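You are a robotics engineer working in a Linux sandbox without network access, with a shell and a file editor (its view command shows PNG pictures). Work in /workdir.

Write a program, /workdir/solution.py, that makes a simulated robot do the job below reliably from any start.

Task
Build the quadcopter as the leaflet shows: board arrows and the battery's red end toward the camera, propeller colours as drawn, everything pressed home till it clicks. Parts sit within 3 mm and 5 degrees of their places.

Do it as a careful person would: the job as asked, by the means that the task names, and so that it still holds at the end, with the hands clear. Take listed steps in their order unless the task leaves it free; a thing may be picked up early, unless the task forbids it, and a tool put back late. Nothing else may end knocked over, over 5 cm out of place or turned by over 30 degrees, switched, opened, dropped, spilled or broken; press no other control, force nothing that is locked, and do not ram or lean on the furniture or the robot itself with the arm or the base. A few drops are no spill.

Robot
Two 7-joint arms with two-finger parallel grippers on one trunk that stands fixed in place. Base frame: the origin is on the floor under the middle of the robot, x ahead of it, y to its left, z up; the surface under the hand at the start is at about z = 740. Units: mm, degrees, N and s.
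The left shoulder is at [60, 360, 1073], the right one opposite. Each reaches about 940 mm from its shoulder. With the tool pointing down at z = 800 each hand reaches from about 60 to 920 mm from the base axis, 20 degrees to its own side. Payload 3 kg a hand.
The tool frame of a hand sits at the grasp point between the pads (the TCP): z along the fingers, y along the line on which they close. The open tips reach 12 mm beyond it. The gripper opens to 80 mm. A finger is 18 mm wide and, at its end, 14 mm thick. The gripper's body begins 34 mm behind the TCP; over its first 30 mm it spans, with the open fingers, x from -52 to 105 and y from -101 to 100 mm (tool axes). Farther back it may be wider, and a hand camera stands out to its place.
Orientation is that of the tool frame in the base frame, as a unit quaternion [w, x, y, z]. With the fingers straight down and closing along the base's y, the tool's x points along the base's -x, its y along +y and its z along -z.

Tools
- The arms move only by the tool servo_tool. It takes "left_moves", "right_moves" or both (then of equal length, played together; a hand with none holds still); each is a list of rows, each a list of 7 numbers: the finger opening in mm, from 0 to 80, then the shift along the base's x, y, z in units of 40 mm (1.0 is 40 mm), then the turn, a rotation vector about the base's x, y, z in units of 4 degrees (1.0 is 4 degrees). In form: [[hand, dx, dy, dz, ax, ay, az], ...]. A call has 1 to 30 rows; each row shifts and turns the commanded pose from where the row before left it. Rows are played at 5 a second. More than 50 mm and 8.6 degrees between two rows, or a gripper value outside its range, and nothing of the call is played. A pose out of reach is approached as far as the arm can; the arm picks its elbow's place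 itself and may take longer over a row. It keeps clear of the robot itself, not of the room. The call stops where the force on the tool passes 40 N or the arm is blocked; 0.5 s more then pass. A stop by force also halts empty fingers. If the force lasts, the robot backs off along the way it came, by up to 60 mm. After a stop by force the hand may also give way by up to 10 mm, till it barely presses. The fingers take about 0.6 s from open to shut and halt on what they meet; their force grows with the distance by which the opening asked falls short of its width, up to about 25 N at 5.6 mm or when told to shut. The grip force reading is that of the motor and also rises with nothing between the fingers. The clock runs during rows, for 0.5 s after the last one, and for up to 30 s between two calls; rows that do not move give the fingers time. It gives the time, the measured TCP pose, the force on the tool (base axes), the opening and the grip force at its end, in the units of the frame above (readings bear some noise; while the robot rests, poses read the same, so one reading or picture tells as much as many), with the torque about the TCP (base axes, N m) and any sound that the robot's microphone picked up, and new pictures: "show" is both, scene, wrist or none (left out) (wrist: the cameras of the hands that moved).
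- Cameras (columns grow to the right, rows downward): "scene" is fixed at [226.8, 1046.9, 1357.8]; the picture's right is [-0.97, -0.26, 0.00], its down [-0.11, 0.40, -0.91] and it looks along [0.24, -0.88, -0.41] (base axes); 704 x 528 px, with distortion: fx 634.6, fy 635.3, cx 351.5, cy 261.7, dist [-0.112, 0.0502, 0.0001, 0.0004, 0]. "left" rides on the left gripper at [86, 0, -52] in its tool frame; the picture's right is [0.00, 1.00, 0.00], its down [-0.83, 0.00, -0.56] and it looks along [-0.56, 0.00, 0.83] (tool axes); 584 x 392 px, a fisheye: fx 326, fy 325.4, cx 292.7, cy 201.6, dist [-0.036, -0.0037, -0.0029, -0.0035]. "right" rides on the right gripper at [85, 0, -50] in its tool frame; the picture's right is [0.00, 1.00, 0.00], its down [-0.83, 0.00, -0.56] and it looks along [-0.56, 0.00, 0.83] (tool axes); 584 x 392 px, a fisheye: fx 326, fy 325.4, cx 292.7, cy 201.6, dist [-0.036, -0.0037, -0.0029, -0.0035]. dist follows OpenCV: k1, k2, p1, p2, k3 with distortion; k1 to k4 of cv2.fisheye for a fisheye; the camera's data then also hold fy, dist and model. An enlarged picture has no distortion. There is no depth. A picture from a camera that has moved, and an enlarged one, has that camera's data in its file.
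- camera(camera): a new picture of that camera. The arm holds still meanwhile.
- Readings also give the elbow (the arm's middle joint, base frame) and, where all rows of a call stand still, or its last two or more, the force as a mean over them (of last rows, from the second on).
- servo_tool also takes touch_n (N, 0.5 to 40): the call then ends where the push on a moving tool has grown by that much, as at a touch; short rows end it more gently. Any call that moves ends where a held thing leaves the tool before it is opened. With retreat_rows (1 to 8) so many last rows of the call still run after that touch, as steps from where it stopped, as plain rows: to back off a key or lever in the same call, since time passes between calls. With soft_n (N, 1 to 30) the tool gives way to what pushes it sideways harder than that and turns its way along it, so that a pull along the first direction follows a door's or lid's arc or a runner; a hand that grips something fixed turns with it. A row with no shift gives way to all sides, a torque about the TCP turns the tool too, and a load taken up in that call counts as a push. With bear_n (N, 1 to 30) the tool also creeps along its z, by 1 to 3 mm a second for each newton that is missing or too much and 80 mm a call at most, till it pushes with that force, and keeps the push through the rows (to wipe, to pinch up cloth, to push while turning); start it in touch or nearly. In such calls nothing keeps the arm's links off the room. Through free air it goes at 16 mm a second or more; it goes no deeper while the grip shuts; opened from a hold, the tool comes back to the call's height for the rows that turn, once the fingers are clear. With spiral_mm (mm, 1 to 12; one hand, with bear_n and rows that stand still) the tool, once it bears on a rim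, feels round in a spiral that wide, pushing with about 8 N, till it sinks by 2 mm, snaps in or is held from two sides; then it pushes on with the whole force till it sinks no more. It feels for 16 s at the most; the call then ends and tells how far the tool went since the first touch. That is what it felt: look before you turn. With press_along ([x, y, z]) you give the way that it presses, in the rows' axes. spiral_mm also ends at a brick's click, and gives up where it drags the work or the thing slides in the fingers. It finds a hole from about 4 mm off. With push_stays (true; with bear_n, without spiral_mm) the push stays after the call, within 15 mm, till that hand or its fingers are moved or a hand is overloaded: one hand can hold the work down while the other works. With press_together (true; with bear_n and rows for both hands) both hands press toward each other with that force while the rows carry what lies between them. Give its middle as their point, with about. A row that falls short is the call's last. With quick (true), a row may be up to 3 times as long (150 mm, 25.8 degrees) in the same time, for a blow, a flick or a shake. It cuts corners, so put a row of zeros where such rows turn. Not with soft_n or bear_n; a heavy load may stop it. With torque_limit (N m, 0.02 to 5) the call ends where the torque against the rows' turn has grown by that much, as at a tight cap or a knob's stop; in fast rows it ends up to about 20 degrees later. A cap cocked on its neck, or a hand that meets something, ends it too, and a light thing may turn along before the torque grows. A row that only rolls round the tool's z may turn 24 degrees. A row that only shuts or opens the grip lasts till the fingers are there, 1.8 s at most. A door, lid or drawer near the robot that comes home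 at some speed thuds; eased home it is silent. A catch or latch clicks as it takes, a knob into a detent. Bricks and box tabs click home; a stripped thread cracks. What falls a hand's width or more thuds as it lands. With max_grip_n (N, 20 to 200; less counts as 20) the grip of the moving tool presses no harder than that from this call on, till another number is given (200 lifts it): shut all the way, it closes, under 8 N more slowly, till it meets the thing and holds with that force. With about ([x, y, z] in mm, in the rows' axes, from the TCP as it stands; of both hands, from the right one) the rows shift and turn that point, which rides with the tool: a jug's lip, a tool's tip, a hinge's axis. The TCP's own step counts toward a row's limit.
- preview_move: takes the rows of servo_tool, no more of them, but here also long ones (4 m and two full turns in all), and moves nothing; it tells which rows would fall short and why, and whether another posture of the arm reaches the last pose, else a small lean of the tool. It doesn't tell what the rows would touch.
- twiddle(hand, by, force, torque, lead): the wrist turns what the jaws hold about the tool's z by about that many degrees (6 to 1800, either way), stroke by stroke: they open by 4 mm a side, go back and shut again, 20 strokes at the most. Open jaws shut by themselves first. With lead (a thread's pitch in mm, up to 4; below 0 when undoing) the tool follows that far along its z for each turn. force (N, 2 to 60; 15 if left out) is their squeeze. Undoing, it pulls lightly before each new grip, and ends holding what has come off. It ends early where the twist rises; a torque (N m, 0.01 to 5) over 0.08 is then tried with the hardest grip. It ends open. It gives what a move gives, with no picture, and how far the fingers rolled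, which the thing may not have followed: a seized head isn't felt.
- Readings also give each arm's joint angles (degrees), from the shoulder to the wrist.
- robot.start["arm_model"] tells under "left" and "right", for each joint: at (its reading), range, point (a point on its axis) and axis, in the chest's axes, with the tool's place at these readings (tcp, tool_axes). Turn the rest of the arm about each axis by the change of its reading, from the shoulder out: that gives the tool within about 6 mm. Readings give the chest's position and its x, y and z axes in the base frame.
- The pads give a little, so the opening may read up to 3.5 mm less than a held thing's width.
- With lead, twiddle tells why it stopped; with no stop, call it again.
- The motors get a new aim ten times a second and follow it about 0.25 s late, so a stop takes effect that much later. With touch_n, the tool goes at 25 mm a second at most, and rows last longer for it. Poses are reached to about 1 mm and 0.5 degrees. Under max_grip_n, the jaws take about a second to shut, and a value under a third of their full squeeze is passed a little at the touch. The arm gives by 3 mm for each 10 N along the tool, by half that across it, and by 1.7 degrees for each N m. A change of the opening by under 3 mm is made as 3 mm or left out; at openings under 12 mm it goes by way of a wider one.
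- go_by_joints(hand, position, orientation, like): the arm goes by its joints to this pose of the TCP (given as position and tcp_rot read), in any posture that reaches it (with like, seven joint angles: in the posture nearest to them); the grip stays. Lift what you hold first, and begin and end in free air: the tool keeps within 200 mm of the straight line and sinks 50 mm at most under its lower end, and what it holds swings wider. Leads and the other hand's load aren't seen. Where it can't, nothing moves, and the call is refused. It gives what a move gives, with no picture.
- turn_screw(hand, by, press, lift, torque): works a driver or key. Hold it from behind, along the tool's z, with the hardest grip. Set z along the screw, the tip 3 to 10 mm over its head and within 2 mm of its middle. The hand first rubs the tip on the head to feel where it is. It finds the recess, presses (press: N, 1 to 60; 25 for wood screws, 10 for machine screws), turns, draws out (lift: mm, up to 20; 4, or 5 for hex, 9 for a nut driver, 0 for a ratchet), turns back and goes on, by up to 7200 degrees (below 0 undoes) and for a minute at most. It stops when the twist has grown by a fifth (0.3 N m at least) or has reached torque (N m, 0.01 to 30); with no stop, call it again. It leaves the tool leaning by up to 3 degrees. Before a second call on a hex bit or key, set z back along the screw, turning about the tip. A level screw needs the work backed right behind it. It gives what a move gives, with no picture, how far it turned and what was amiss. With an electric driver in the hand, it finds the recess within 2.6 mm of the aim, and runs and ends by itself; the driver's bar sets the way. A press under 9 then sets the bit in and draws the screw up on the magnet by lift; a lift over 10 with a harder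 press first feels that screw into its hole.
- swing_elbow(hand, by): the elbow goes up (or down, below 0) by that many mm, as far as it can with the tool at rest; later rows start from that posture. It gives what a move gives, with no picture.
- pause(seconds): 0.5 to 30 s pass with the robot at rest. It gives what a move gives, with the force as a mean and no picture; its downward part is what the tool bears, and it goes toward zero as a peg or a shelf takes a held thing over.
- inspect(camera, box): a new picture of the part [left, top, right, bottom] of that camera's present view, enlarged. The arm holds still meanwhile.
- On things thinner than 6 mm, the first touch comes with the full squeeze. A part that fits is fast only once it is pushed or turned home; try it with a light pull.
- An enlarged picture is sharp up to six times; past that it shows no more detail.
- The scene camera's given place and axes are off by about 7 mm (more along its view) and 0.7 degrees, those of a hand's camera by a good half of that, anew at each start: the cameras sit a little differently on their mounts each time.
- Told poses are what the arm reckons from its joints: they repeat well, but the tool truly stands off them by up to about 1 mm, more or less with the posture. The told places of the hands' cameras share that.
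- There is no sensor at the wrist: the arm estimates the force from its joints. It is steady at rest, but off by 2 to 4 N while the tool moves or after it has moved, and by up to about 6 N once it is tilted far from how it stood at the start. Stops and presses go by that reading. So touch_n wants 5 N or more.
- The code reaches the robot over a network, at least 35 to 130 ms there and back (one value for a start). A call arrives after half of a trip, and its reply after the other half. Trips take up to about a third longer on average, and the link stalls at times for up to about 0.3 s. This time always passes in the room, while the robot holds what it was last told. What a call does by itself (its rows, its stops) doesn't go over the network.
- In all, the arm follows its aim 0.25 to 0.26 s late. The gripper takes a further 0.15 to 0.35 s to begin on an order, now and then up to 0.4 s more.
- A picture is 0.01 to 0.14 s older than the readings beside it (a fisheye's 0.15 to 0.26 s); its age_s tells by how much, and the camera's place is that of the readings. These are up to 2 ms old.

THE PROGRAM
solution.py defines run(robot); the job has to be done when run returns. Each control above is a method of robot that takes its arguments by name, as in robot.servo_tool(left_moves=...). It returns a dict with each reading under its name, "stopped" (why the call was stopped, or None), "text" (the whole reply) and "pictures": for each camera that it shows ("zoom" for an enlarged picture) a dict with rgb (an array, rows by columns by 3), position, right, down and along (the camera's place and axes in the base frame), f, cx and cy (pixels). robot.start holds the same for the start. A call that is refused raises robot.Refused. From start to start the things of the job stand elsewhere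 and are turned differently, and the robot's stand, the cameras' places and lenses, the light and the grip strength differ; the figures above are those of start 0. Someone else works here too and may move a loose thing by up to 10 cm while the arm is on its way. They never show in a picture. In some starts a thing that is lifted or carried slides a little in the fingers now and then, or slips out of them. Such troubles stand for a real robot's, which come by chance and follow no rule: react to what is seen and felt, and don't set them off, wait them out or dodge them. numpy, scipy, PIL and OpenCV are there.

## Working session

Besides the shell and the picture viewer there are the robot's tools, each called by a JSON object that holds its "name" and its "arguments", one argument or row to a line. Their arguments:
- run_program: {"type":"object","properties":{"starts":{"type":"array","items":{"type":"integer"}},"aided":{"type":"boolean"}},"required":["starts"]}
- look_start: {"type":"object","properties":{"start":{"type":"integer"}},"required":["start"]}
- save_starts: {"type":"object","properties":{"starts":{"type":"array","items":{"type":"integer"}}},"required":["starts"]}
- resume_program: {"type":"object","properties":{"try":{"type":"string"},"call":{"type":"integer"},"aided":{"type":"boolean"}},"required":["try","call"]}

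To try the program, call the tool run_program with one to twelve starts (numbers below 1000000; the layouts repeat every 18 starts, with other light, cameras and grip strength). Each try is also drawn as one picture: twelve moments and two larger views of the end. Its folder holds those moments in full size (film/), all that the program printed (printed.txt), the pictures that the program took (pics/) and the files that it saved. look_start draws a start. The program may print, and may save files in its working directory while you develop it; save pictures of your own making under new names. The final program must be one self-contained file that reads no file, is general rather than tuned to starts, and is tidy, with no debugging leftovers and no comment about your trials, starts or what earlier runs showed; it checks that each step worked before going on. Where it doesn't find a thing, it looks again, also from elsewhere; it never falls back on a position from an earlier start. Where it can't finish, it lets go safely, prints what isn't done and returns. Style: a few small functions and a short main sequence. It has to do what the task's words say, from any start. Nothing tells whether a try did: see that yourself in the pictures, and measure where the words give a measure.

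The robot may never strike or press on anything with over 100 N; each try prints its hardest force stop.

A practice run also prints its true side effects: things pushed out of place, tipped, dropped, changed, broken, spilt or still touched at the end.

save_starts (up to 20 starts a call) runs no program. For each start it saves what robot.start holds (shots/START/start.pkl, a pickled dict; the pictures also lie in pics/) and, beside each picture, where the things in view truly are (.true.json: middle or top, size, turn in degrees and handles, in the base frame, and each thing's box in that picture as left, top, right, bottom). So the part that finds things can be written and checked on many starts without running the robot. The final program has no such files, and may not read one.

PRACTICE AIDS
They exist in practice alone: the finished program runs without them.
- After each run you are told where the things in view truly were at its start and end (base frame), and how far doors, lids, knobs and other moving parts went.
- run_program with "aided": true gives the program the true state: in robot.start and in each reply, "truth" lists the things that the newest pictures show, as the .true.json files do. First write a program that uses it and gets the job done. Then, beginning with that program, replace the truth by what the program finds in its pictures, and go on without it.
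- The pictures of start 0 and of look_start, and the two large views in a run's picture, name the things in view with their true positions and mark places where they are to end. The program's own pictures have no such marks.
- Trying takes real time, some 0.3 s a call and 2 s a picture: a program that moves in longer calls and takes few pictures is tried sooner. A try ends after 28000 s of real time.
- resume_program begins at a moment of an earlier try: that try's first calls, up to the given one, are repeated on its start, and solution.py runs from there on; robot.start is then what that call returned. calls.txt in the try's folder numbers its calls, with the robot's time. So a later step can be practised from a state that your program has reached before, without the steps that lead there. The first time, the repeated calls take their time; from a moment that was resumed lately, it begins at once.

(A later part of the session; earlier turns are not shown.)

```bash
cd /workdir/dev; cat p7_skills.py
```

```text
# ---------------------------------------------------------------- looking closely

def around(shape, T, margin):
    return np.vstack([apply(T, shape.corners) + step for step in margin * np.r_[np.eye(3), -np.eye(3)]])


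def see_frame(bench, arm, *blockers):
    """Measures the frame again."""
    points = around(bench.built, bench.frame, 8)
    shown = ~arm.view([(hand_shape(arm.width), arm.T)]).hidden(points)
    view = arm.picture(points[shown] if shown.any() else None, blockers)
    slack = [3, 3, 0.7, 0.2, 0.2, 2]
    T, support = refine([view], bench.built, bench.frame, slack, (3, 2, 1.2, 0.7, 0.5))
    if support < 0.68:
        other = locate(view, bench.built, turned(bench.frame, FRAME.shape, range(-9, 10, 3)), 25, slack, detail=1.0)
        T, support = best_fit([(T, support), other])
    note("frame", view, support, T, bench.frame, arm)  #dev
    if support < 0.56:
        raise Astray("the frame has moved", bench.frame[:3, 3])
    bench.frame = T


def see_piece(bench, arm, piece):
    """Measures a loose piece again."""
    view = arm.picture(around(piece.kind.shape, piece.T, 14), [(bench.built, bench.frame)])
    T, support = identify(view, piece.kind, apply(piece.T, piece.kind.patch[:3]), 13, piece.T, rests=piece.rests)
    note("piece " + piece.kind.name, view, support, T, piece.T, arm)  #dev
    if support < 0.6:
        raise Astray("the " + piece.kind.name + " has moved", piece.T[:3, 3])
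    piece.T = T @ pose(yaw=heading(T[:3, :2].T @ piece.T[:3, 0])) if piece.kind is MOTOR else T


def check_hold(grasp):
    if grasp.arm.width < 1.5:
        raise Astray("the " + grasp.piece.kind.name + " is not in the fingers", grasp.arm.T[:3, 3])


def see_load(grasp):
    """Measures how the piece sits in the fingers."""
    arm, shape = grasp.arm, grasp.piece.kind.shape
    check_hold(grasp)
    view = arm.picture(around(shape, arm.T @ inv(grasp.G), 8))
    start, slack, spans = arm.T @ inv(grasp.G), [2, 2, 2, 2, 2, 2], (2, 1.2, 0.7, 0.4, 0.25)
    T, support = refine([view], shape, start, slack, spans)
    if support < 0.72:
        yaws = range(-24, 25, 8) if grasp.piece.kind in (ORANGE, BLUE) else [0]
        guesses = [arm.T @ pose(0.56 * depth, 0, -0.83 * depth, pitch=pitch) @ inv(grasp.G) @ pose(yaw=yaw)
                   for depth in (-6, -3, 0, 3, 6) for pitch in range(-18, 19, 6) for yaw in yaws]
        other = refine([view], shape, locate(view, shape, guesses, 8, slack, False, 3.0)[0], slack, spans)
        T, support = best_fit([(T, support), other])
    note("load " + grasp.piece.kind.name, view, support, T, start, arm)  #dev
    if support < 0.5:
        raise Astray("the " + grasp.piece.kind.name + " sits askew in the fingers", arm.T[:3, 3])
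    grasp.G = inv(T) @ arm.T


def see_seat(bench, arm, kind, seat):
    """How far a part stands off its seat (mm, with 0.4 for each degree of lean); infinite if it isn't seen there."""
    place = bench.frame @ seat
    others = assembly([part for part in bench.fitted if part[1] is not seat])
    view = arm.picture(around(kind.shape, place, 12), [(others, bench.frame)])
    T, support = best_fit(refine([view], kind.shape, pose(z=z) @ place, [1, 1, 2, 2, 2, 3], (1.5, 1, 0.7, 0.4))
                          for z in (0, 1.5, 3))
    note("seat " + kind.name, view, support, T, place, arm)  #dev
    if support < 0.66 or facing_right(view, kind, T) < 0:
        return np.inf
    return max(np.linalg.norm((T - place)[:3, 3]), 0.4 * angle(T[:3, 2], place[:3, 2]))


# ---------------------------------------------------------------- looking round

def park(bench, arm):
    if np.linalg.norm((arm.T - arm.rest)[:3, 3]) > 20:
        travel(arm, bench.relief(), arm.rest)


def use(bench, arm):
    """Gets the other arm out of the way."""
    for other in bench.arms:
        if other is not arm:
            park(bench, other)


def zoom_in(arm, kind, spot, shape):
    """An enlarged view of a spot, and the pose and support of a part that rests there."""
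    reach = 1.3 * kind.patch[3] + 6 + 20 * (kind is FRAME)
    size = np.linalg.norm(shape.corners - kind.patch[:3], axis=1).max() + reach / 2
    view = arm.picture(spot + np.r_[ring(size, -12), ring(size, 25)])
    T, support = identify(view, kind, spot, reach, shape=shape)
    note("spot " + kind.name, view, support, T, T, arm, spot=spot)  #dev
    return view, T, support


def circle(bench, arm, point, sides):
    """Brings the camera to face a point from these sides, (yaw, pitch) pairs, as far as it can; halts at each."""
    relief = bench.relief()
    for yaw, pitch in sides:
        poses = [arm.facing(point, heading(point - arm.shoulder) + arm.sign * yaw * share, pitch + lean, 250)
                 for share in (1, 0.7, 0.4) for lean in (0, 10, -10, -20, 20)]
        stand = next((T for T in poses if arm.ease(T) > 12 and relief.cost(arm, T, 69) < 100), None)
        if stand is not None:
            travel(arm, relief, stand)
            yield stand


def examine(bench, arm, kind, spot, view):
    """Looks at a doubtful spot from more sides, for a piece that may have tumbled."""
    bench.examined.append((kind, spot))
    size, views = kind.shape.radius + kind.patch[3] + 20, [view]
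    for _ in circle(bench, arm, spot, [(70, -5), (-85, -5)]):
        views.append(arm.picture(spot + np.r_[ring(size, -12), ring(size, 35)]))
    T, support = recognise(views, kind, spot) if len(views) > 1 else (None, 0)
    for view in views: note("odd " + kind.name, view, support, T, T, arm, spot=spot)  #dev
    if support > 0.68 and not bench.claimed(apply(T, kind.patch[:3]), kind.colour):
        bench.loose.append(Piece(kind, T, [pose(z=-TABLE) @ T]))


def scan(bench, arm):
    """Looks from where the arm stands for whatever is missing.  Gives the chart of that view."""
    view = arm.picture()
    note("survey", view, 0, None, None, arm)  #dev
    chart, doubts = Chart(view), []
    for spot in chart.spots(FRAME)[:3]:
        if bench.frame is None:
            _, T, support = zoom_in(arm, FRAME, spot, bench.built)
            bench.frame = T if support > 0.58 else None
    for kind in KINDS if bench.frame is not None and arm.calibrated else []:
        spots = sorted(chart.spots(kind), key=lambda spot: kind is AERIAL and bench.covers(spot))
        spots, enough = (spot for spot in spots if not bench.claimed(spot, kind.colour)), len(doubts) + 3
        while bench.missing(kind) > 0 and len(doubts) < enough and (spot := next(spots, None)) is not None:
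            view, T, support = zoom_in(arm, kind, spot, kind.shape)
            needed = 0.68 if bench.mat is None else 0.78 if np.linalg.norm(spot - bench.frame[:3, 3]) > 135 else np.inf
            if support > needed and not bench.claimed(apply(T, kind.patch[:3]), kind.colour):
                bench.loose.append(Piece(kind, T))
            else:
                doubts.append((-support, kind, spot, view))
    for _, kind, spot, view in cheapest(doubts, 6) if bench.mat is not None else []:
        if bench.missing(kind) > 0 and not any(other is kind and np.linalg.norm(seen - spot) < 20 for other, seen in bench.examined):
            examine(bench, arm, kind, spot, view)
    return chart


def stands(bench, arm, offset=0):
    """Poses high over the arm's own half of the table."""
    x = (600 if bench.frame is None else bench.frame[0, 3]) - offset
    near, far = np.clip([x - 130, x + 40], 380, 680)
    return [pose(a, arm.sign * (b + offset) - 15, 1085, 0, pitch)
            for a, b, pitch in [(far, 40, 12), (near, 40, 25), (near, 290, 25), (far, 290, 12)]]


def survey(bench, arm, offset=0, done=lambda: False):
    """Scans from one stand after the other.  Gives the charts."""
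    charts = []
    for stand in stands(bench, arm, offset):
        if not done():
            use(bench, arm)
            travel(arm, bench.relief(), stand, opening=80)
            charts.append(scan(bench, arm))
    return charts


def seek(bench, done):
    """Surveys with one arm and the other, then from other stands, till done."""
    for offset, arm in itertools.product((0, 70), bench.arms):
        survey(bench, arm, offset, done)
        bench.examined = []
    return done()


def calibrate(bench, arm):
    """Finds how the camera really sits on the hand, and how clear it is, from four views of the frame."""
    middle, fits = apply(bench.frame, [0, 0, DECK]), []
    use(bench, arm)
    for _ in circle(bench, arm, middle, [(0, 15), (70, 0), (-10, -15), (-85, 0)]):
        view = arm.picture(around(FRAME.shape, bench.frame, 22))
        guesses = [shift(depth * unit(middle - view.eye)) @ T for depth in (0, -8, 8, -16, 16)
                   for T in turned(bench.frame, FRAME.shape, (0, -3, 3))]
        T, support = best_fit(refine([view], FRAME.shape, start, [15, 15, 15, 3, 3, 3], (4, 3, 2, 1.2, 0.7, 0.4))
                              for _, start in search([view], FRAME.shape, guesses, 28, 1.0)[:3])
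        note("calib", view, support, T, bench.frame, arm)  #dev
        fits.append((view.T @ inv(arm.correction), inv(view.T) @ T, support))
    fits = [fit for fit in fits if fit[2] > max(0.58, *(0.7 * other[2] for other in fits))]
    if len(fits) < 3:
        raise Astray("the frame has moved", middle)
    told, seen, supports = zip(*fits)
    marks = np.array([(x, y, 22) for x, y in CUPS] + [(0, 0, 120)])
    level = pose(*bench.frame[:2, 3], TABLE, heading(bench.frame[:3, 0]))

    def misfit(v):
        frame = level @ pose(*v[6:])
        return np.r_[np.ravel([apply(a @ twist(v[:6]) @ b, marks) - apply(frame, marks) for a, b in zip(told, seen)]),
                     2 * v[8], 0.05 * v[:3]]

    fit = least_squares(misfit, np.zeros(10), loss="soft_l1", f_scale=0.7, x_scale=[1, 1, 1, .005, .005, .005, 1, 1, 1, .5])
    trace("calibrated", arm.side, len(seen), fit.x * [1, 1, 1, 57.3, 57.3, 57.3, 1, 1, 1, 1], np.std(fit.fun))  #dev
    if np.std(fit.fun) > 0.8:
        raise Astray("the frame did not hold still", middle)
    arm.correction, arm.calibrated, arm.clarity = twist(fit.x[:6]), True, (np.mean(supports) * arm.clarity / 0.8) ** 0.7
    bench.frame = level @ pose(*fit.x[6:])


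def look_round(bench):
    """Finds the frame, sets the cameras right by it, and maps the pieces and their surroundings."""
    charts = []
    if not seek(bench, lambda: bench.frame is not None):
        raise Astray("the frame is nowhere to be seen", [550, 0])
    for arm in bench.arms:
        if not arm.calibrated:
            calibrate(bench, arm)
        charts += survey(bench, arm)
    bench.mat, bench.ground, wall = read_ground(charts)
    for arm in bench.arms:
        arm.room = np.clip(min([y for y in arm.sign * wall if y > 0], default=700) - 130, 400, 560)
    seek(bench, lambda: not any(map(bench.missing, KINDS)))


# ---------------------------------------------------------------- handling

def take(bench, grasp):
    """Picks a piece up.  Tells False, and leaves it, if a close look shows that this grasp won't do."""
    arm, piece = grasp.arm, grasp.piece
    use(bench, arm)
    travel(arm, bench.relief(), pose(z=45) @ piece.T @ grasp.G, opening=grasp.width + PLAY)
    expected = piece.T @ grasp.G
    bench.loose.remove(piece)
    see_piece(bench, arm, piece)
    goal = piece.T @ grasp.G
    if np.linalg.norm(untwist(inv(goal) @ expected) * [1, 1, 2, 30, 30, 30]) > 6:
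        bench.loose.append(piece)
        return False
    if arm.settle(pose(z=28) @ goal) and arm.move(pose(z=7) @ goal, stride=4, touch_n=9):
        arm.move(goal, stride=1.8, touch_n=9)
    if (arm.T - goal)[2, 3] > 2.5:
        bench.flops.append((arm, goal))
        raise Astray("something is in the way of the fingers", goal[:3, 3])
    arm.grip(0)
    grasp.G = inv(piece.T) @ arm.T
    bench.held = grasp
    arm.move(pose(z=18) @ arm.aim, stride=6)
    trace("   took", arm.width, grasp.width)  #dev
    check_hold(grasp)
    return True


def carry(bench, grasp, goal):
    travel(grasp.arm, bench.relief(), goal, grasp.load())
    check_hold(grasp)


def release(bench, arm, gap, back=0):
    """Opens by a gap and lifts the hand, after drawing it back along the fingers."""
    arm.grip(arm.width + gap)
    bench.held = None
    withdrawn = pose(z=back / 5) @ arm.aim @ pose(z=back)
    arm.move(withdrawn, pose(z=45) @ withdrawn, stride=12)


def set_down(bench, grasp, T):
    """Puts the held piece on the table."""
    carry(bench, grasp, pose(z=15) @ T @ grasp.G)
    with suppress(Astray):
        see_load(grasp)
    grasp.arm.move(pose(z=-2) @ T @ grasp.G, stride=2, touch_n=6)
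    release(bench, grasp.arm, 13, 45 * (grasp.piece.kind.lean(T) > 17))


def line_up(bench, grasp, seat):
    """Brings the held piece to just over its seat.  Gives the hand's pose for the piece being home."""
    arm, kind = grasp.arm, grasp.piece.kind
    for height in (kind.entry + 6, kind.entry + 2):
        see_load(grasp)
        see_frame(bench, arm, (kind.shape, arm.T @ inv(grasp.G)))
        goal = bench.frame @ seat @ grasp.G
        arm.settle(pose(z=height) @ goal)
    return goal


def lower(bench, grasp, goal):
    """Lowers the held piece gently, and feels for the way in where it catches.  Tells whether it went in."""
    arm = grasp.arm
    arm.ref = goal  #dev
    arm.move(pose(z=-1) @ goal, stride=1.4, touch_n=6)
    check_hold(grasp)
    for coax, height in ((arm.bear, 2), (arm.feel, 2.9)):
        if (arm.T - goal)[2, 3] > height and not bench.clicked():
            coax()
            check_hold(grasp)
    if np.linalg.norm((goal - arm.T)[:2, 3]) > 2:
        arm.bear(6, pose(*(goal - arm.T)[:2, 3]))      # takes the frame back to where it was
    if (arm.T - goal)[2, 3] < 2.9 or bench.clicked():
        return True
    arm.move(pose(z=grasp.piece.kind.entry + 8) @ arm.aim, stride=3)
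    return False


def put_in(bench, grasp, seat):
    """Brings the held piece into its seat and lets it go."""
    arm, kind = grasp.arm, grasp.piece.kind
    carry(bench, grasp, pose(z=kind.entry + 20) @ bench.frame @ seat @ grasp.G)
    bench.tried = kind, seat
    for other in bench.arms:
        other.sounds = ""
    if not any(lower(bench, grasp, line_up(bench, grasp, seat)) for _ in range(3)):
        bench.flops.append((arm, arm.T))
        raise Astray("the " + kind.name + " does not go in", arm.T[:3, 3])
    with suppress(Astray):      # the frame may hang askew on the part
        see_frame(bench, arm, (kind.shape, arm.T @ inv(grasp.G)))
    if np.linalg.norm((bench.frame @ seat @ grasp.G - arm.T)[:2, 3]) > 4:
        raise Astray("the frame has moved", bench.frame[:3, 3])
    release(bench, arm, 9)
    arm.ref = None  #dev
    see_frame(bench, arm, (kind.shape, bench.frame @ seat))
    if see_seat(bench, arm, kind, seat) > 4:
        arm.grip(0)
        bench.held = grasp      # it may have clung to a finger
        raise Astray("the " + kind.name + " is not in its seat", arm.T[:3, 3])
    bench.record(bench.fitted + [(kind, seat)])


def press_home(bench, kind, seat):
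    """Presses a seated part with the finger tips, harder and harder till it clicks.  The green board has no
    catch, so it is measured instead.  A part that twice does not go home counts as loose again."""
    _, arm, goal = plan_press(bench, kind, seat)
    place = inv(bench.frame) @ goal
    trace("press", arm.side, round(_), desc(goal))  #dev
    use(bench, arm)
    travel(arm, bench.relief(), pose(z=16) @ goal, opening=9)
    see_frame(bench, arm)
    goal = bench.frame @ place
    arm.settle(pose(z=10) @ goal)
    arm.ref = goal  #dev
    arm.move(pose(z=-1) @ goal, stride=2, touch_n=6)
    bench.flops.append((arm, goal))
    for force in (15, 23, 30) if kind is GREEN else (15, 23, 30, 35):
        if not bench.clicked() and (arm.T - goal)[2, 3] < 6:
            arm.press(force)
    arm.move(pose(z=1) @ arm.T, stride=6)
    arm.move(pose(z=45) @ arm.T, stride=12)
    arm.ref = None  #dev
    see_frame(bench, arm)
    trace("result", kind.name, "clicked", bench.clicked(), 0, 0)  #dev
    if not (bench.clicked() or kind is GREEN and see_seat(bench, arm, kind, seat) < 2.5):
        if len(bench.flops) > 1:
            bench.record(bench.fitted[:-1])
        raise Astray("the " + kind.name + " has not clicked home", goal[:3, 3])
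    bench.pressed, bench.flops = True, []


def drag(bench, piece):
    """Draws a piece that the fingers can't get round into the open.  Tells False if there is no way to."""
    cost, arm, start, end = plan_drag(bench, piece)
    trace("== drag", piece.kind.name, cost, arm and arm.side, arm and desc(start), arm and desc(end))  #dev
    if cost == np.inf:
        return False
    use(bench, arm)
    travel(arm, bench.relief(), pose(z=25) @ start, opening=0)
    bench.flops.append((arm, start))
    bench.loose.remove(piece)
    arm.ref = start  #dev
    arm.move(pose(z=-4) @ start, stride=2, touch_n=6)
    if arm.T[2, 3] < apply(piece.T, piece.kind.shape.corners)[:, 2].max() + 18:
        arm.bear(6, end @ inv(start))
    arm.move(pose(z=40) @ arm.aim, stride=8)
    arm.ref = None  #dev
    look_again(bench, arm.T[:2, 3])
    return True


def handle(bench, cost, grasp, seat, piece):
    """Puts a piece in, or where it can be taken for that.  Tells False if nothing can be done with it."""
    tipped, detour = piece.kind.lean(piece.T) > 17, [np.inf]
    if cost > (150 if piece.kind is AERIAL else 60):
        detour = plan_righting(bench, piece) if tipped else plan_relay(bench, piece, seat)
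    if detour[0] < cost:
        _, grasp, T = detour
        trace("== right" if tipped else "== relay", piece.kind.name, round(detour[0]), grasp.arm.side, desc(piece.T @ grasp.G), desc(T @ grasp.G), "lean", round(piece.kind.lean(piece.T)), round(piece.kind.lean(T)))  #dev
        if take(bench, grasp):
            set_down(bench, grasp, T)
            look_again(bench, T[:2, 3]) if tipped else bench.loose.append(Piece(piece.kind, T))
    elif grasp is None:
        return drag(bench, piece)
    else:
        trace("==", piece.kind.name, round(cost), grasp.arm.side, desc(piece.T @ grasp.G), desc(bench.frame @ seat @ grasp.G))  #dev
        if take(bench, grasp):
            put_in(bench, grasp, seat)
    return True


def advance(bench):
    """Goes on with a piece of the present step: one that has tumbled, else the easiest."""
    step = bench.steps()[0]
    plans = [(*plan_direct(bench, piece, seat), piece) for kind, seat in step for piece in bench.loose if piece.kind is kind]
    if not any(handle(bench, *plan) for plan in sorted(plans, key=lambda plan: (plan[3].rests is None, plan[0]))):
        raise Astray("the " + step[0][0].name + " is out of sight or reach", bench.frame[:3, 3])


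# ---------------------------------------------------------------- when something goes wrong

def free_hands(bench):
    """Lifts the hands clear, and lays a piece that is still held on a bare part of the mat."""
    grasp = bench.held
    for arm in bench.arms:
        if arm.T[2, 3] < TABLE + 120:
            arm.move(pose(z=35) @ arm.aim, stride=8)
    if grasp is not None and grasp.arm.width > 2.5:
        relief = bench.relief()
        grasp.width = grasp.arm.width + 1
        places = [laid_at(grasp.piece, spot, yaw) for spot in free_spots(bench, relief, grasp.piece.kind.shape.radius + 18)[:25]
                  for yaw in range(0, 360, 45)]
        set_down(bench, grasp, min(places, key=lambda T: grasp.cost(relief, T) + np.linalg.norm((T - grasp.arm.T)[:2, 3]) / 10))
    bench.held = None
    return grasp.arm.T[:2, 3] if grasp else None


def look_again(bench, near):
    """Checks what lay near a place and finds what is missing, from close by first."""
    relief, spot = bench.relief(), np.r_[near, TABLE]
    options = [(arm, arm.facing(spot, heading(spot - arm.shoulder) + turn, pitch, 300))
               for arm in bench.arms for turn in (0, -40, 40) for pitch in (20, 8, -5)]
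    arm, stand = min(options, key=lambda option: relief.cost(*option, 69) - option[1][0, 2] * 30
                     + np.linalg.norm((option[1] - option[0].T)[:3, 3]) / 10)
    use(bench, arm)
    travel(arm, relief, stand, opening=80)
    bench.examined = []
    for piece in [piece for piece in bench.loose if np.linalg.norm(piece.T[:2, 3] - near) < 110]:
        try:
            see_piece(bench, arm, piece)
        except Astray:
            bench.loose.remove(piece)
    try:
        if np.linalg.norm(bench.frame[:2, 3] - near) < 200:
            see_frame(bench, arm)
            if bench.tried and bench.missing(bench.tried[0]) > 0 and see_seat(bench, arm, *bench.tried) < 4:
                bench.record(bench.fitted + [bench.tried])
    except Astray:
        bench.frame = None
    scan(bench, arm)
    if not seek(bench, lambda: bench.frame is not None and not any(map(bench.missing, KINDS))) and bench.frame is None:
        raise Astray("the frame is nowhere to be seen", near)


def recover(bench, near):
    laid = free_hands(bench)
    look_again(bench, near if laid is None else laid)
```

```bash
cd /workdir/dev; cat p0_head.py p1_geometry.py p2_models.py p3_vision.py
```

```text
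"""Builds the quadcopter of the leaflet with two arms.

Every part has a small 3D model whose edges are fitted to the pictures of the hand cameras: on the table
before the grasp, in the fingers over its place, and on the frame afterwards.  Lengths are in mm, angles in
degrees, and poses are 4 x 4 matrices in the base frame unless a name says otherwise.
"""
import itertools
from contextlib import suppress
from dataclasses import dataclass
from functools import reduce

import cv2
import numpy as np
from scipy.optimize import least_squares
from scipy.spatial import ConvexHull
from scipy.spatial.transform import Rotation


class Astray(Exception):
    """A thing is not where it was thought to be, or a step did not work; near tells where to look."""

    def __init__(self, message, near):
        super().__init__(message)
        self.near = np.array(near[:2])


# ---------------------------------------------------------------- poses and shapes

def pose(x=0.0, y=0.0, z=0.0, yaw=0.0, pitch=0.0, roll=0.0):
    T = np.eye(4)
    T[:3, :3] = Rotation.from_euler("ZXY", [yaw, roll, pitch], degrees=True).as_matrix()
    T[:3, 3] = x, y, z
    return T


def shift(vector):
    T = np.eye(4)
    T[:3, 3] = vector
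    return T


def twist(step):
    """The pose of a shift (mm) and a rotation vector (radians)."""
    T = np.eye(4)
    T[:3, :3], T[:3, 3] = cv2.Rodrigues(np.array(step[3:6], float))[0], step[:3]
    return T


def untwist(T):
    return np.r_[T[:3, 3], Rotation.from_matrix(T[:3, :3]).as_rotvec()]


inv = np.linalg.inv
UP = np.array([0.0, 0.0, 1.0])


def apply(T, points):
    return np.asarray(points, float) @ T[:3, :3].T + T[:3, 3]


def unit(v):
    return v / (np.linalg.norm(v, axis=-1, keepdims=True) + 1e-12)


def heading(vector):
    return np.degrees(np.arctan2(vector[1], vector[0]))


def angle(a, b):
    return np.degrees(np.arccos(np.clip(np.sum(unit(a) * unit(b), -1), -1, 1)))


def ring(radius, z, x=0.0, y=0.0, corners=32):
    a = np.linspace(0, 2 * np.pi, corners, endpoint=False)
    return np.c_[x + radius * np.cos(a), y + radius * np.sin(a), np.full(corners, z)]


def outline(length, width, z, x=0.0, y=0.0, corner=0.0):
    """A level rectangle, its corners rounded."""
    points = []
    for quarter, (sx, sy) in enumerate([(1, 1), (-1, 1), (-1, -1), (1, -1)]):
        for a in (quarter + np.linspace(0, 1, 5 if corner else 1)) * np.pi / 2:
            points.append([x + sx * (length / 2 - corner) + corner * np.cos(a),
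                           y + sy * (width / 2 - corner) + corner * np.sin(a), z])
    return np.array(points)


def mirrored(half, z):
    """A level polygon from its half on the +y side."""
    return np.array([(x, y, z) for x, y in half] + [(x, -y, z) for x, y in half[::-1] if y])


def prism(base, top):
    return np.r_[base, base * [1, 1, 0] + [0, 0, top]]


def lathe(profile, x=0.0, y=0.0, corners=32):
    return np.vstack([ring(radius, z, x, y, corners) for radius, z in profile])


def pillow(length, width, height, fillet):
    """A box with rounded edges that stands on z = 0."""
    arc = [(fillet * np.sin(a), fillet * (1 - np.cos(a))) for a in np.radians([1, 22, 45, 68, 90])]
    return np.vstack([outline(length - 2 * (fillet - r), width - 2 * (fillet - r), z, corner=r)
                      for r, rise in arc for z in (rise, height - rise)])


class Shape:
    """Convex solids and closed lines, as points along the edges that a camera may see."""

    def __init__(self, solids, lines=(), step=1.0):
        self.solids, self.lines, self.hulls, edges = solids, list(lines), [], []
        for corners in solids:
            hull = ConvexHull(corners)
            self.hulls.append(np.unique(hull.equations.round(4), axis=0))
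            face, k = np.nonzero(hull.neighbors > np.arange(len(hull.simplices))[:, None])
            ends = corners[hull.simplices[face[:, None], (k[:, None] + [1, 2]) % 3]]
            normals = np.stack([hull.equations[face, :3], hull.equations[hull.neighbors[face, k], :3]], 1)
            edges.append(np.concatenate([ends, normals], 1)[angle(normals[:, 0], normals[:, 1]) > 1])
        for line in lines:
            up = np.tile(UP, (len(line), 1))
            edges.append(np.stack([line, np.roll(line, 1, 0), up, -up], 1))
        a, b, n1, n2 = np.concatenate(edges).transpose(1, 0, 2)
        length = np.linalg.norm(b - a, axis=1)
        count = np.ceil(length / step).astype(int)
        edge = np.repeat(np.arange(len(a)), count)
        share = np.concatenate([(np.arange(n) + 0.5) / n for n in count])
        self.points = a[edge] + (b - a)[edge] * share[:, None]
        self.tangents, self.n1, self.n2 = unit(b - a)[edge], n1[edge], n2[edge]
        self.weights = (length / np.maximum(count, 1))[edge]
        self.crease = angle(self.n1, self.n2) > 27
        self.corners = np.vstack([*solids, *lines])
        self.middle = (self.corners.min(0) + self.corners.max(0)) / 2
        self.radius = np.linalg.norm(self.corners - self.middle, axis=1).max()

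    def hides(self, points, eye):
        """Which of the points lie behind a solid as seen from the eye (all in the shape's own frame)."""
        rays = unit(eye - points)
        hidden = np.zeros(len(points), bool)
        for planes in self.hulls:
            slope = rays @ planes[:, :3].T + 1e-9
            reach = -(points @ planes[:, :3].T + planes[:, 3] + 0.05) / slope
            enter = np.where(slope < 0, reach, 0).max(1)
            hidden |= np.maximum(enter, 0) < np.where(slope > 0, reach, np.inf).min(1)
        return hidden

    def visible(self, eye):
        rays = unit(eye - self.points)
        a, b = np.sum(rays * self.n1, 1), np.sum(rays * self.n2, 1)
        found = np.nonzero((a * b < 0) | (self.crease & (a > 0) & (b > 0)))[0]
        return found[~self.hides(self.points[found], eye)]


# ---------------------------------------------------------------- the kit (x forward, z up from the underside)

TABLE = 740.0
DECK = 16.0
CUPS = [(75, 82), (75, -82), (-75, -82), (-75, 82)]
CORNERS = list(itertools.product((-15.25, 15.25), repeat=2))


def frame_shape():
    solids = [prism(mirrored([(88, 13), (60, 27), (-6, 27), (-80, 18), (-100, 8)], 10), DECK),
              prism(outline(75.9, 31.9, DECK, -39.5, corner=1.5), 22),
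              prism(outline(21.7, 24.7, DECK, 76, corner=1.5), 21), prism(ring(7, DECK, -91), 26)]
    lines = [outline(72.3, 28.3, 22, -39.5), outline(18.15, 21.15, 21, 76), ring(4.2, 26, -91)]
    for x, y in CUPS:
        strut = apply(pose(x, y, yaw=np.degrees(np.arctan2(y, x))), prism(outline(59, 13.1, 10, -45.5), DECK))
        solids += [prism(ring(17.1, 10, x, y), 22), strut]
        lines.append(ring(15, 22, x, y))
    solids += [lathe([(1.5, DECK), (1.5, 39.5), (0.5, 41)], 30 + x, y, 16) for x, y in CORNERS]
    for side in (1, -1):
        solids += [prism(outline(27.7, 1.7, DECK, 30, side * 21.6), 18.6),
                   prism(outline(2.8, 27.7, DECK, 30 + side * 24.05), 18.6)]
    return Shape(solids, lines, 2.0)


def board_shape():
    solids = [prism(outline(38, 38, 4.15, corner=3.7), 5.8), prism(outline(18, 15, 5.8), 8.3)]
    solids += [prism(outline(18, 5.8, 1, y=y), 8.8) for y in (16.1, -16.1)]
    solids += [prism(ring(3.7, 0, x, y, 24), 10) for x, y in CORNERS]
    arrow = mirrored([(8.6, 0), (-0.1, 6.45), (-0.1, 2.1), (-8.1, 2.1)], 8.3)
    return Shape(solids, [ring(1.7, 10, x, y, 16) for x, y in CORNERS] + [arrow], 0.8)


def camera_shape():
    lens = apply(pose(z=13.8, pitch=90), lathe([(5.4, 7.8), (6.5, 12.2), (6.5, 19.3)]))
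    return Shape([pillow(15.7, 18.85, 22.1, 1.15), lens], [], 0.6)


def battery_shape():
    return Shape([pillow(70, 26.1, 21, 1.9)], [np.array([[23.7, -11, 21], [23.7, 11, 21]])], 0.8)


def canopy_shape():
    shell = np.r_[prism(outline(57, 51, 0, corner=4.1), 26), outline(51, 45, 31, corner=5)]
    return Shape([shell], [outline(2.75, 25.75, 31, 6 * k, corner=1.35) for k in range(-3, 4)], 0.8)


def motor_shape():
    shaft = lathe([(2.5, 19.8), (2.5, 27.5), (1.5, 29)], corners=16)
    return Shape([prism(ring(14, 0), 7.05), prism(ring(13.88, 7.05), 19.83), shaft], [], 0.6)


def aerial_shape():
    return Shape([lathe([(2.4, 0), (3, 1), (3, 8)]), prism(ring(5.1, 8), 16.1), prism(ring(2.2, 16.1), 50),
                  lathe([(5, 50), (9.05, 54), (9.05, 68.1), (7, 70.2)])], [], 0.6)


def propeller_shape(hand):
    radii = [8, 12, 17, 23, 29, 35, 41, 46, 50.7]
    upper = [radii, [4.7, 6.5, 8.05, 8.9, 8.5, 7, 4.35, 1.4, -2], [7, 7.7, 8.15, 8.25, 7.8, 7.1, 6.35, 5.75, 5]]
    lower = [radii, [-4.5, -6.3, -7.95, -9.25, -9.65, -9.3, -8.25, -7.1, -4.5], [2.4, 1.8, 1.3, 1.1, 1.4, 2.1, 2.95, 3.65, 4.1]]
    blade = np.r_[np.transpose(upper), np.transpose(lower)[::-1]] * [1, hand, 1]
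    return Shape([prism(ring(7.53, 0), 9)], [ring(2.5, 0, corners=16), ring(2.5, 9, corners=16), blade, blade * [-1, -1, 1]], 0.7)


def hand_shape(opening):
    solids = [prism(outline(40, 200, 34), 100)]
    for side in (1, -1):
        pad, joint, slide = side * (opening / 2 + np.array([7, 12, 13]))
        solids += [prism(outline(18, 14, -12, y=pad), 6),
                   np.r_[outline(19, 8, 6, y=joint), prism(outline(22, 27, 23, y=slide), 36)]]
    return Shape(solids, step=50)


@dataclass(eq=False)
class Kind:
    """A kind of part: how it is told, held and put in."""
    name: str
    shape: Shape
    colour: str
    patch: tuple                            # middle and size of what has that colour
    holds: list = ()                        # point, line of closing, width, least height of the finger tips
    spare: list = ()                        # more holds, good only for moving it on the table
    entry: float = 0                        # how far over its seat it first meets something
    top: float = 0                          # where it is pressed home
    topple: float = 0                       # the lean from which it falls back into its usual way of lying
    turns: tuple = (0,)                     # the yaws that look alike
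    rests: tuple = (pose(), pose(z=12))     # how it may lie on the table or a peg board, the usual way first
    light: tuple = ()                       # points on top that are lighter than those at the other end

    def lean(self, T):
        """How far a pose is tipped from the usual way of lying."""
        return abs(angle(T[2, :3], UP) - angle(self.rests[0][2, :3], UP))


def across(yaws, width, tip, z, x=0):
    return [((x, 0, z), pose(yaw=yaw)[:3, 1], width, tip) for yaw in yaws]


ROUND = range(0, 360, 20)
FRAME = Kind("frame", frame_shape(), "white", (0, 0, DECK, 30), rests=(pose(), pose(z=-10), pose(z=10)))
GREEN, PURPLE = (Kind(colour + " board", board_shape(), colour, (0, 0, 6, 11),
                      holds=across([0], 38, tip, 5), spare=across([90], 38, 1.2, 5), entry=entry, top=8.8, topple=70,
                      light=((1.3, 3.4, 8.3), (1.3, -3.4, 8.3)))
                 for colour, tip, entry in (("green", 3.4, 25), ("purple", 1.5, 15)))
CAMERA = Kind("camera", camera_shape(), "black", (3, 0, 15, 7),
              holds=across([0], 19, 6.8, 11), spare=across([90], 27, 3, 12, 5.5), entry=5, top=22, topple=22)
BATTERY = Kind("battery", battery_shape(), "yellow", (-6, 0, 18, 13),
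               holds=across([0], 26, 7.8, 10.5), spare=across([90], 70, 3, 10.5), entry=6, top=21, topple=35,
               light=((-30, 8, 21), (-30, 0, 21), (-30, -8, 21)))
CANOPY = Kind("canopy", canopy_shape(), "red", (0, 0, 22, 20),
              holds=across([0], 51, 7.8, 14), spare=across([90], 57, 5, 14), entry=25, top=31, topple=35, turns=(0, 180))
MOTOR = Kind("motor", motor_shape(), "red", (0, 0, 15, 9),
             holds=across(range(0, 180, 20), 28, 7.8, 10), entry=6, top=20, topple=42, turns=ROUND)
AERIAL = Kind("aerial", aerial_shape(), "white", (0, 0, 61, 6),
              holds=across([0], 18, 1.5, 61), spare=[((0, 0, 35), UP, 70, 1), *across([0], 4.4, 1, 40), *across([0], 10, 1, 12)],
              entry=8, top=70, topple=60, turns=ROUND,
              rests=(pose(z=4.4, pitch=85.3), pose(z=16, pitch=96), pose(z=2.5, pitch=71), pose(z=16.4, pitch=85.3)))
ORANGE, BLUE = (Kind(colour + " propeller", propeller_shape(hand), colour, (0, 0, 5, 20),
                     holds=across([0, -9, 9], 15, 1.4, 4.5), spare=[((0, 0, 4.5), UP, 9, 2)],
                     entry=9, top=9, topple=78, turns=(0, 180), rests=(pose(z=24), pose(), pose(z=12)))
                for colour, hand in (("orange", 1), ("blue", -1)))
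KINDS = [BATTERY, CANOPY, MOTOR, GREEN, PURPLE, ORANGE, BLUE, AERIAL, CAMERA]

# The leaflet: each step lists (kind, seat on the frame).
STEPS = [[(GREEN, pose(30, 0, DECK))], [(PURPLE, pose(30, 0, DECK + 10))], [(CAMERA, pose(76, 0, DECK))],
         [(BATTERY, pose(-39.5, 0, DECK))], [(CANOPY, pose(30, 0, DECK))],
         [(MOTOR, pose(x, y, DECK)) for x, y in CUPS], [(AERIAL, pose(-91, 0, 18))],
         [(kind, pose(x, y, DECK + 20.6)) for kind, (x, y) in zip([ORANGE, BLUE] * 2, CUPS)]]

# ---------------------------------------------------------------- pictures and fitting shapes to them

class View:
    """A picture with its lens, the camera's pose, the (shape, pose) pairs known to stand in the way, and how
    well edges show in it as against a usual camera."""

    def __init__(self, rgb, lens, T, blockers=(), clarity=1.0):
        self.rgb, self.lens, self.T, self.blockers, self.clarity = rgb, lens, T, list(blockers), clarity
        self.eye = T[:3, 3]

    def project(self, points):
        q, lens = (np.asarray(points, float) - self.eye) @ self.T[:3, :3], self.lens
        if lens.get("model") == "fisheye":
            off_axis = np.hypot(q[..., :1], q[..., 1:2]) + 1e-9
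            theta = np.minimum(np.arctan2(off_axis, q[..., 2:]), 1.25)
            flat = q[..., :2] / off_axis * theta * np.polyval([*lens["dist"][::-1], 1], theta ** 2)
        else:
            flat = q[..., :2] / np.maximum(q[..., 2:], 1e-3)
        return flat * [lens["f"], lens.get("fy", lens["f"])] + [lens["cx"], lens["cy"]]

    def inside(self, pixels, margin=2):
        return np.all((pixels >= margin) & (pixels < np.array(self.rgb.shape[1::-1]) - margin - 1), axis=-1)

    def scale(self, point):
        """Pixels per mm at a point."""
        ray = point - self.eye
        return self.lens["f"] / max(ray @ self.T[:3, 2], 0.5 * np.linalg.norm(ray))

    def sample(self, points, blur=0.0):
        pixels = self.project(points).astype(np.float32)
        rgb = cv2.GaussianBlur(self.rgb, (0, 0), blur) if blur > 0.3 else self.rgb
        return cv2.remap(rgb, pixels[..., 0], pixels[..., 1], cv2.INTER_LINEAR, borderMode=cv2.BORDER_REPLICATE)

    def hidden(self, points):
        hidden = ~self.inside(self.project(points))
        for shape, T in self.blockers:
            hidden |= shape.hides(apply(inv(T), points), apply(inv(T), self.eye))
        return hidden

    def edges(self, shape, T):
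        """The shape's edge points that show here: places, pixels, normals in the picture and weights."""
        found = shape.visible(apply(inv(T), self.eye))
< truncated lines 325-335 >
...np.log(cv2.GaussianBlur(rgb.astype(np.float32), (0, 0), blur) + 30)


def edge_offsets(image, pixels, normals, span):
    """How far along each normal the best edge lies (pixels), and how strong it is (0 to 1)."""
    step = max(0.5, span / 10)
    offsets = np.arange(-np.ceil(span / step) - 2, np.ceil(span / step) + 3) * step
    grid = (pixels[:, None] + offsets[:, None] * normals[:, None]).astype(np.float32)
    profile = cv2.remap(image, grid[..., 0], grid[..., 1], cv2.INTER_CUBIC, borderMode=cv2.BORDER_REPLICATE)
    slope = np.linalg.norm(profile[:, 2:] - profile[:, :-2], axis=2) / step / 2
    before, here, after = slope[:, :-2], slope[:, 1:-1], slope[:, 2:]
    strength = np.where((here > before) & (here >= after), here ** 2 / (here ** 2 + 0.035 ** 2), 0)
    best = np.argmax(strength * np.sqrt(here) * np.exp(-2 * (offsets[2:-2] / span) ** 2), 1)
    a, b, c, strength = (v[np.arange(len(best)), best] for v in (before, here, after, strength))
    return offsets[2:-2][best] + step * np.clip((a - c) / (2 * (a - 2 * b + c) - 1e-9), -1, 1), strength


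def refine(views, shape, start, slack, spans=(2.0, 1.2, 0.7, 0.4)):
    """Fits a shape's pose to the edges in the views.  slack tells how far it may be from the start (mm along
    and degrees about the base's axes).  Gives the pose and the share of the shape's edges that were found."""
    scaled = np.kron(np.eye(2), start[:3, :3]) / np.r_[slack[:3], np.radians(slack[3:])][:, None]
    T, stiffness = start, scaled.T @ scaled
    for span in spans:
        reach = [max(span * view.scale(apply(T, shape.middle)), 1.5) for view in views]
        images = [tones(view.rgb, max(0.7, r / 6)) for view, r in zip(views, reach)]
        for _ in range(2):
            rows, hits, total = [], 0.0, 1e-9
            for view, image, r in zip(views, images, reach):
                points, pixels, normals, weights = view.edges(shape, T)
                if len(points) < 10:
                    continue
                offsets, strength = edge_offsets(image, pixels, normals, r)
                nudged = [apply(T @ twist(1e-3 * e) @ inv(T), points) for e in np.eye(6)]
                slopes = np.stack([np.sum((view.project(p) - pixels) * normals, 1) for p in nudged], 1) * 1e3
                rows.append(np.c_[slopes / r, offsets / r, weights * strength])
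                hits += np.sum(weights * strength * (np.abs(offsets) < 0.6 * r))
                total += weights.sum() * view.clarity
            if not rows:
                return T, 0.0
            slopes, offsets, weights = np.split(np.vstack(rows), [6, 7], axis=1)
            step = np.zeros(6)
            for width in (1.0, 0.7, 0.5, 0.5):
                weighted = (slopes * weights / (1 + ((offsets - slopes @ step[:, None]) / width) ** 2) ** 2).T
                step = np.linalg.solve(weighted @ slopes + stiffness,
                                       weighted @ offsets[:, 0] - stiffness @ untwist(inv(start) @ T))
            T = T @ twist(step)
    return T, hits / total


def best_fit(fits):
    return max(fits, key=lambda fit: fit[1])


def facing_axes(view, point):
    """Right, down and ahead for the camera turned toward a point."""
    along = unit(point - view.eye)
    right = unit(np.cross(view.T[:3, 1], along))
    return np.c_[right, np.cross(along, right), along]


def matcher(view, shape, centre, size, shifts, detail):
    """A function that tells for a pose near the centre how well the shape's edges match the picture after each
    of the shifts.  It works on a small undistorted view that holds the edges' directions as doubled angles."""
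    T = shift(view.eye)
    T[:3, :3] = facing_axes(view, centre)
    aimed = View(None, dict(f=detail * np.linalg.norm(centre - view.eye), cx=0, cy=0), T)
    moves = np.round(aimed.project(centre + shifts)).astype(int)
    half, margin = int(size * detail) + 4, np.abs(moves).max()
    grid = np.stack(np.meshgrid(*[np.arange(-half - margin, half + margin + 1) / detail] * 2), -1)
    image = tones(view.sample(centre + grid @ T[:3, :2].T, blur=0.4 * view.scale(centre) / detail), 0.8)
    dx, dy = (cv2.Sobel(image, cv2.CV_32F, *order) / 8 for order in ((1, 0), (0, 1)))
    xx, yy, xy = (np.sum(product, 2) for product in (dx * dx, dy * dy, dx * dy))
    field = np.float32(np.dstack([xx - yy, 2 * xy]) / (xx + yy + 0.08 ** 2)[..., None])
    index, turn = (moves + margin) @ [1, 2 * margin + 1], np.arctan2(*(T[:3, 0] @ view.T[:3, :2])[::-1])

    def match(guess):
        points, _, normals, weights = view.edges(shape, guess)
        cells = np.clip(np.round(aimed.project(points)).astype(int) + half, 0, 2 * half)
        doubled = 2 * (np.arctan2(normals[:, 1], normals[:, 0]) - turn)
        template = np.zeros((2 * half + 1, 2 * half + 1, 2), np.float32)
        np.add.at(template, (cells[:, 1], cells[:, 0]), weights[:, None] * np.c_[np.cos(doubled), np.sin(doubled)])
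        return cv2.matchTemplate(field, template, cv2.TM_CCORR).take(index) / (6 * shape.radius)

    return match


def search(views, shape, guesses, reach, detail=2.0, level=True, depth=0):
    """Slides each guessed pose to where its edges match the pictures best: by up to reach mm (level, or else across
    the first view's line of sight) and by up to depth along that line.  Gives (score, pose) pairs, the best first."""
    centres = np.array([apply(T, shape.middle) for T in guesses])
    centre, found = centres.mean(0), []
    axes, steps = facing_axes(views[0], centre), np.arange(-reach, reach + 0.1, 1 / detail)
    shifts = np.stack(np.meshgrid(steps, steps, np.arange(-depth, depth + 0.1, 1.5 / detail)), -1).reshape(-1, 3) @ axes.T
    shifts -= level * np.outer(shifts[:, 2] / axes[2, 2], axes[:, 2])
    size = 1.15 * shape.radius + np.linalg.norm(centres - centre, axis=1).max()
    matchers = [matcher(view, shape, centre, size, shifts, detail) for view in views]
    for T in guesses:
        scores = sum(match(T) for match in matchers) / len(views)
        found.append((scores.max(), shift(shifts[scores.argmax()]) @ T))
    return sorted(found, key=lambda match: -match[0])


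def slack_of(kind):
    """How loosely a part's resting pose is known: it lies level, except for the aerial."""
    return [3, 3, 1, 2, 2, 3] if kind is AERIAL else [3, 3, 0.4, 0.2, 0.2, 3]


def turned(T, shape, yaws):
    """The pose turned about the upright through the shape's middle."""
    middle = apply(T, shape.middle)
    return [pose(*middle, yaw) @ shift(-middle) @ T for yaw in yaws]


def locate(view, shape, guesses, reach, slack, level=True, detail=2.0):
    """The best fit from any of the guesses: (pose, support)."""
    matches = search([view], shape, guesses, reach, detail, level)[:2]
    return best_fit(refine([view], shape, T, slack) for _, T in matches)


def facing_right(view, kind, T):
    """Above 0 where the arrow or the red end shows on top as this pose has it, below 0 where it should and doesn't."""
    if not kind.light or angle(T[:3, 2], view.eye - T[:3, 3]) > 75:
        return 0.0
    marks = apply(T, [kind.light, np.multiply(kind.light, [-1, 1, 1])])
    if view.hidden(np.vstack(marks)).any():
        return 0.0
    red, green, blue = np.float32(view.sample(marks)).T
    tone = np.clip((green - blue + 4) / (np.abs(red - blue) + 4), 0.2, 1) if kind is BATTERY else green + 10
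    return np.tanh(2 * np.log(tone[:, 0].mean() / tone[:, 1].mean())) - 0.5


def identify(view, kind, spot, reach, like=None, shape=None, rests=None):
    """The likeliest (pose, support) of a part at rest whose coloured patch shows near a spot, turned any way or
    roughly like a given pose."""
    shape, best = shape or kind.shape, (None, 0.0)
    for rank, rest in enumerate(rests or kind.rests):
        patch = apply(rest, kind.patch[:3])
        place = view.eye + (spot - view.eye) * (TABLE + patch[2] - view.eye[2]) / (spot - view.eye)[2]
        yaws = np.arange(0, (*kind.turns, 360)[1] if kind is not AERIAL else 360, 7.5)
        if like is not None:
            turn = like[:2, :3] @ rest[:2, :3].T
            yaws = heading([turn[0, 0] + turn[1, 1], turn[1, 0] - turn[0, 1]]) + np.arange(-15, 16, 5)
        matches = search([view], shape, [pose(*place, yaw) @ shift(-patch) @ rest for yaw in yaws],
                         reach, np.clip(36 / shape.radius, 0.4, 2))
        for _ in range(4):
            if matches and matches[0][0] > 0.1:
                start = matches[0][1]
                T, support = refine([view], shape, start, slack_of(kind), np.geomspace(1.5 + shape.radius / 40, 0.45, 4))
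                best = best_fit([best, (T, support - 0.3 * (facing_right(view, kind, T) < 0) - 0.02 * rank)])
                matches = [match for match in matches if angle(match[1][:3, 1], start[:3, 1]) > 40 and match[0] > 0.6 * matches[0][0]]
        if best[1] > 0.74:
            break
    return best


def attitudes(kind, step):
    """Poses that cover all the ways in which a part may be turned about the middle of its colour."""
    period, pivot = (*kind.turns, 360)[1], np.array(kind.patch[:3]) if kind is AERIAL else kind.shape.middle
    for pitch in range(0, 181, step):
        spins = np.linspace(0, period, max(1, round(period * np.sin(np.radians(pitch)) / step)), endpoint=False)
        for yaw, spin in itertools.product(range(0, 360, step), spins):
            yield pose(yaw=yaw, pitch=pitch) @ pose(yaw=spin) @ shift(-pivot)


def recognise(views, kind, spot):
    """The likeliest (pose, support) of a part that may lie any way up and on top of something, near the first
    view's line of sight to a spot."""
    shape, fits = kind.shape, []
    size, ray = shape.radius, spot - views[0].eye
    spot = spot + ray * 10 / ray[2]
    matches = search(views[:1], shape, [shift(spot) @ T for T in attitudes(kind, 15)], kind.patch[3] + 8, 18 / size, False)
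    matches = search(views, shape, [T for _, T in matches[:200]], size / 8, 18 / size, False, 30)
    while matches and len(fits) < 14:
        start = T = matches[0][1]
        for _ in range(3):
            T = refine(views, shape, T, [5, 5, 5, 10, 10, 10], np.geomspace(1.5 + size / 12, 0.6, 4))[0]
        support = np.mean([refine([view], shape, T, [0.5] * 6, (0.8, 0.45))[1] for view in views])
        length = sum(view.edges(shape, T)[3].sum() for view in views)
        fits.append(((support - 0.4 + 0.15 * sum(facing_right(view, kind, T) for view in views)) * length, T, support))
        matches = [match for match in matches if np.linalg.norm(untwist(inv(start) @ match[1])[3:]) > 0.4]
    if DEBUG: print('; '.join(f'{m:.0f} {s:.2f} {desc(T)[3:].round()}' for m, T, s in fits))  #dev
    return max(fits, key=lambda fit: fit[0])[1:]


# ---------------------------------------------------------------- colours

CORNER, EXTENT = np.array([150, -900]), (1100, 1700)      # the stretch of the room that is mapped
CELLS = np.dstack([*(np.mgrid[:EXTENT[0]:2, :EXTENT[1]:2] + CORNER[:, None, None] + 0.5),
                   np.full(np.divide(EXTENT, 2).astype(int), TABLE + 12)])
ANY, MAT = (-99, 999), (60, 79, 65)
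# The ranges of hue, saturation and brightness against the surroundings.
COLOURS = dict(red=[(-15, 15), (0.3, 1), ANY], orange=[(15, 42), (0.6, 1), ANY], yellow=[(42, 70), (0.35, 1), ANY],
               green=[(85, 128), (0.38, 1), ANY], blue=[(188, 216), (0.45, 1), ANY], purple=[(240, 310), (0.12, 1), ANY],
               black=[ANY, (0, 0.12), (0, 0.9)], white=[ANY, (0, 0.22), (1.25, 99)], mat=[(100, 170), (0.12, 0.4), ANY],
               wood=[(24, 46), (0.33, 0.68), ANY], slate=[(190, 218), (0.2, 0.5), ANY], navy=[(218, 250), (0.45, 1), ANY])


class Chart:
    """A picture laid flat on the table in cells of 2 mm, its colours set right by the green of the mat."""

    def __init__(self, view):
        coarse = CELLS[::5, ::5]
        hidden = view.hidden(coarse.reshape(-1, 3)).reshape(coarse.shape[:2]).astype(np.uint8)
        self.shown = cv2.resize(cv2.dilate(hidden, np.ones((3, 3))), CELLS.shape[1::-1]) == 0
        self.steep = angle(view.eye - CELLS, UP) < 50
        rgb = view.sample(CELLS, 0.6).astype(np.float32)
        mat = rgb[self.shown & (np.hypot(CELLS[..., 0] - 600, CELLS[..., 1]) < 330)]
        mat = np.vstack([mat[(mat[:, 1] > 1.05 * mat[:, 0]) & (mat[:, 1] > 1.02 * mat[:, 2])], MAT])
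        hue, saturation, self.value = cv2.split(cv2.cvtColor(rgb * np.float32(MAT / np.median(mat, 0)), cv2.COLOR_RGB2HSV))
        surroundings = cv2.medianBlur(np.clip(self.value, 1, 255).astype(np.uint8), 91)
        self.features = (hue + 40) % 360 - 40, saturation, self.value / surroundings

    def mask(self, colour):
        return self.shown & np.all([(f >= low) & (f <= high) for f, (low, high) in zip(self.features, COLOURS[colour])], 0)

    def spots(self, kind):
        """Where patches of this kind's colour and size lie on or near the mat, the clearest first."""
        mask, size = np.float32(self.mask(kind.colour)), kind.patch[3]
        heat = cv2.GaussianBlur(mask, (0, 0), size / 2) - 1.5 * cv2.GaussianBlur(mask, (0, 0), size * 1.1)
        heat *= self.steep & (cv2.blur(np.float32(self.mask("mat")), (131, 131)) > 0.06)
        least = max(0.15 if kind is CAMERA else 0.025, 0.4 * heat.max())
        peaks = (heat >= cv2.dilate(heat, np.ones((2 * size + 1,) * 2))) & (heat > least)
        return CELLS[peaks][np.argsort(-heat[peaks])]


def stretches(mask, size):
    """The parts of a mask that have room for a square of this size (mm)."""
    return cv2.morphologyEx(np.uint8(mask), cv2.MORPH_OPEN, np.ones((size // 4 * 2 + 1,) * 2)) > 0


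def read_ground(charts):
    """From all charts: the bare mat, the heights of the peg boards and of what stands round the mat (leaflets
    lean back, all else is upright), and the y values taken up by a wall."""
    mat = stretches(np.any([chart.mask("mat") for chart in charts], 0), 16)
    rim = max(cv2.findContours(np.uint8(mat), cv2.RETR_EXTERNAL, cv2.CHAIN_APPROX_SIMPLE)[0], key=cv2.contourArea)
    inner = cv2.fillConvexPoly(np.zeros(mat.shape, np.uint8), np.int32(cv2.boxPoints(cv2.minAreaRect(rim))), 1) > 0
    table = [stretches(cv2.medianBlur(np.uint8(chart.mask("mat") | chart.mask("wood") | chart.mask("slate")), 7), 44)
             for chart in charts]
    shown = np.any([chart.shown for chart in charts], 0)
    boards = inner & ~mat & (cv2.dilate(np.uint8(stretches(inner & ~mat, 76)), np.ones((17, 17))) > 0)
    upright = stretches(shown & np.all([chart.mask("navy") | ~chart.shown for chart in charts], 0), 50)
    labels = cv2.connectedComponents(np.uint8(stretches(~np.any(table, 0) & ~mat & ~boards & (CELLS[..., 0] > 520), 110)))[1]
    leaning = np.isin(labels, labels[-1]) & (labels > 0)
    wall = leaning[190:330].all(0)
    heights = 2.75 * np.cumsum(leaning, 0) + 12 * (leaning | boards) + 320 * (upright | wall)
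    heights = cv2.resize(np.float32(np.minimum(heights, 320)), EXTENT[::-1], interpolation=cv2.INTER_NEAREST)
    return mat, TABLE + heights, CELLS[0, wall, 1]
```

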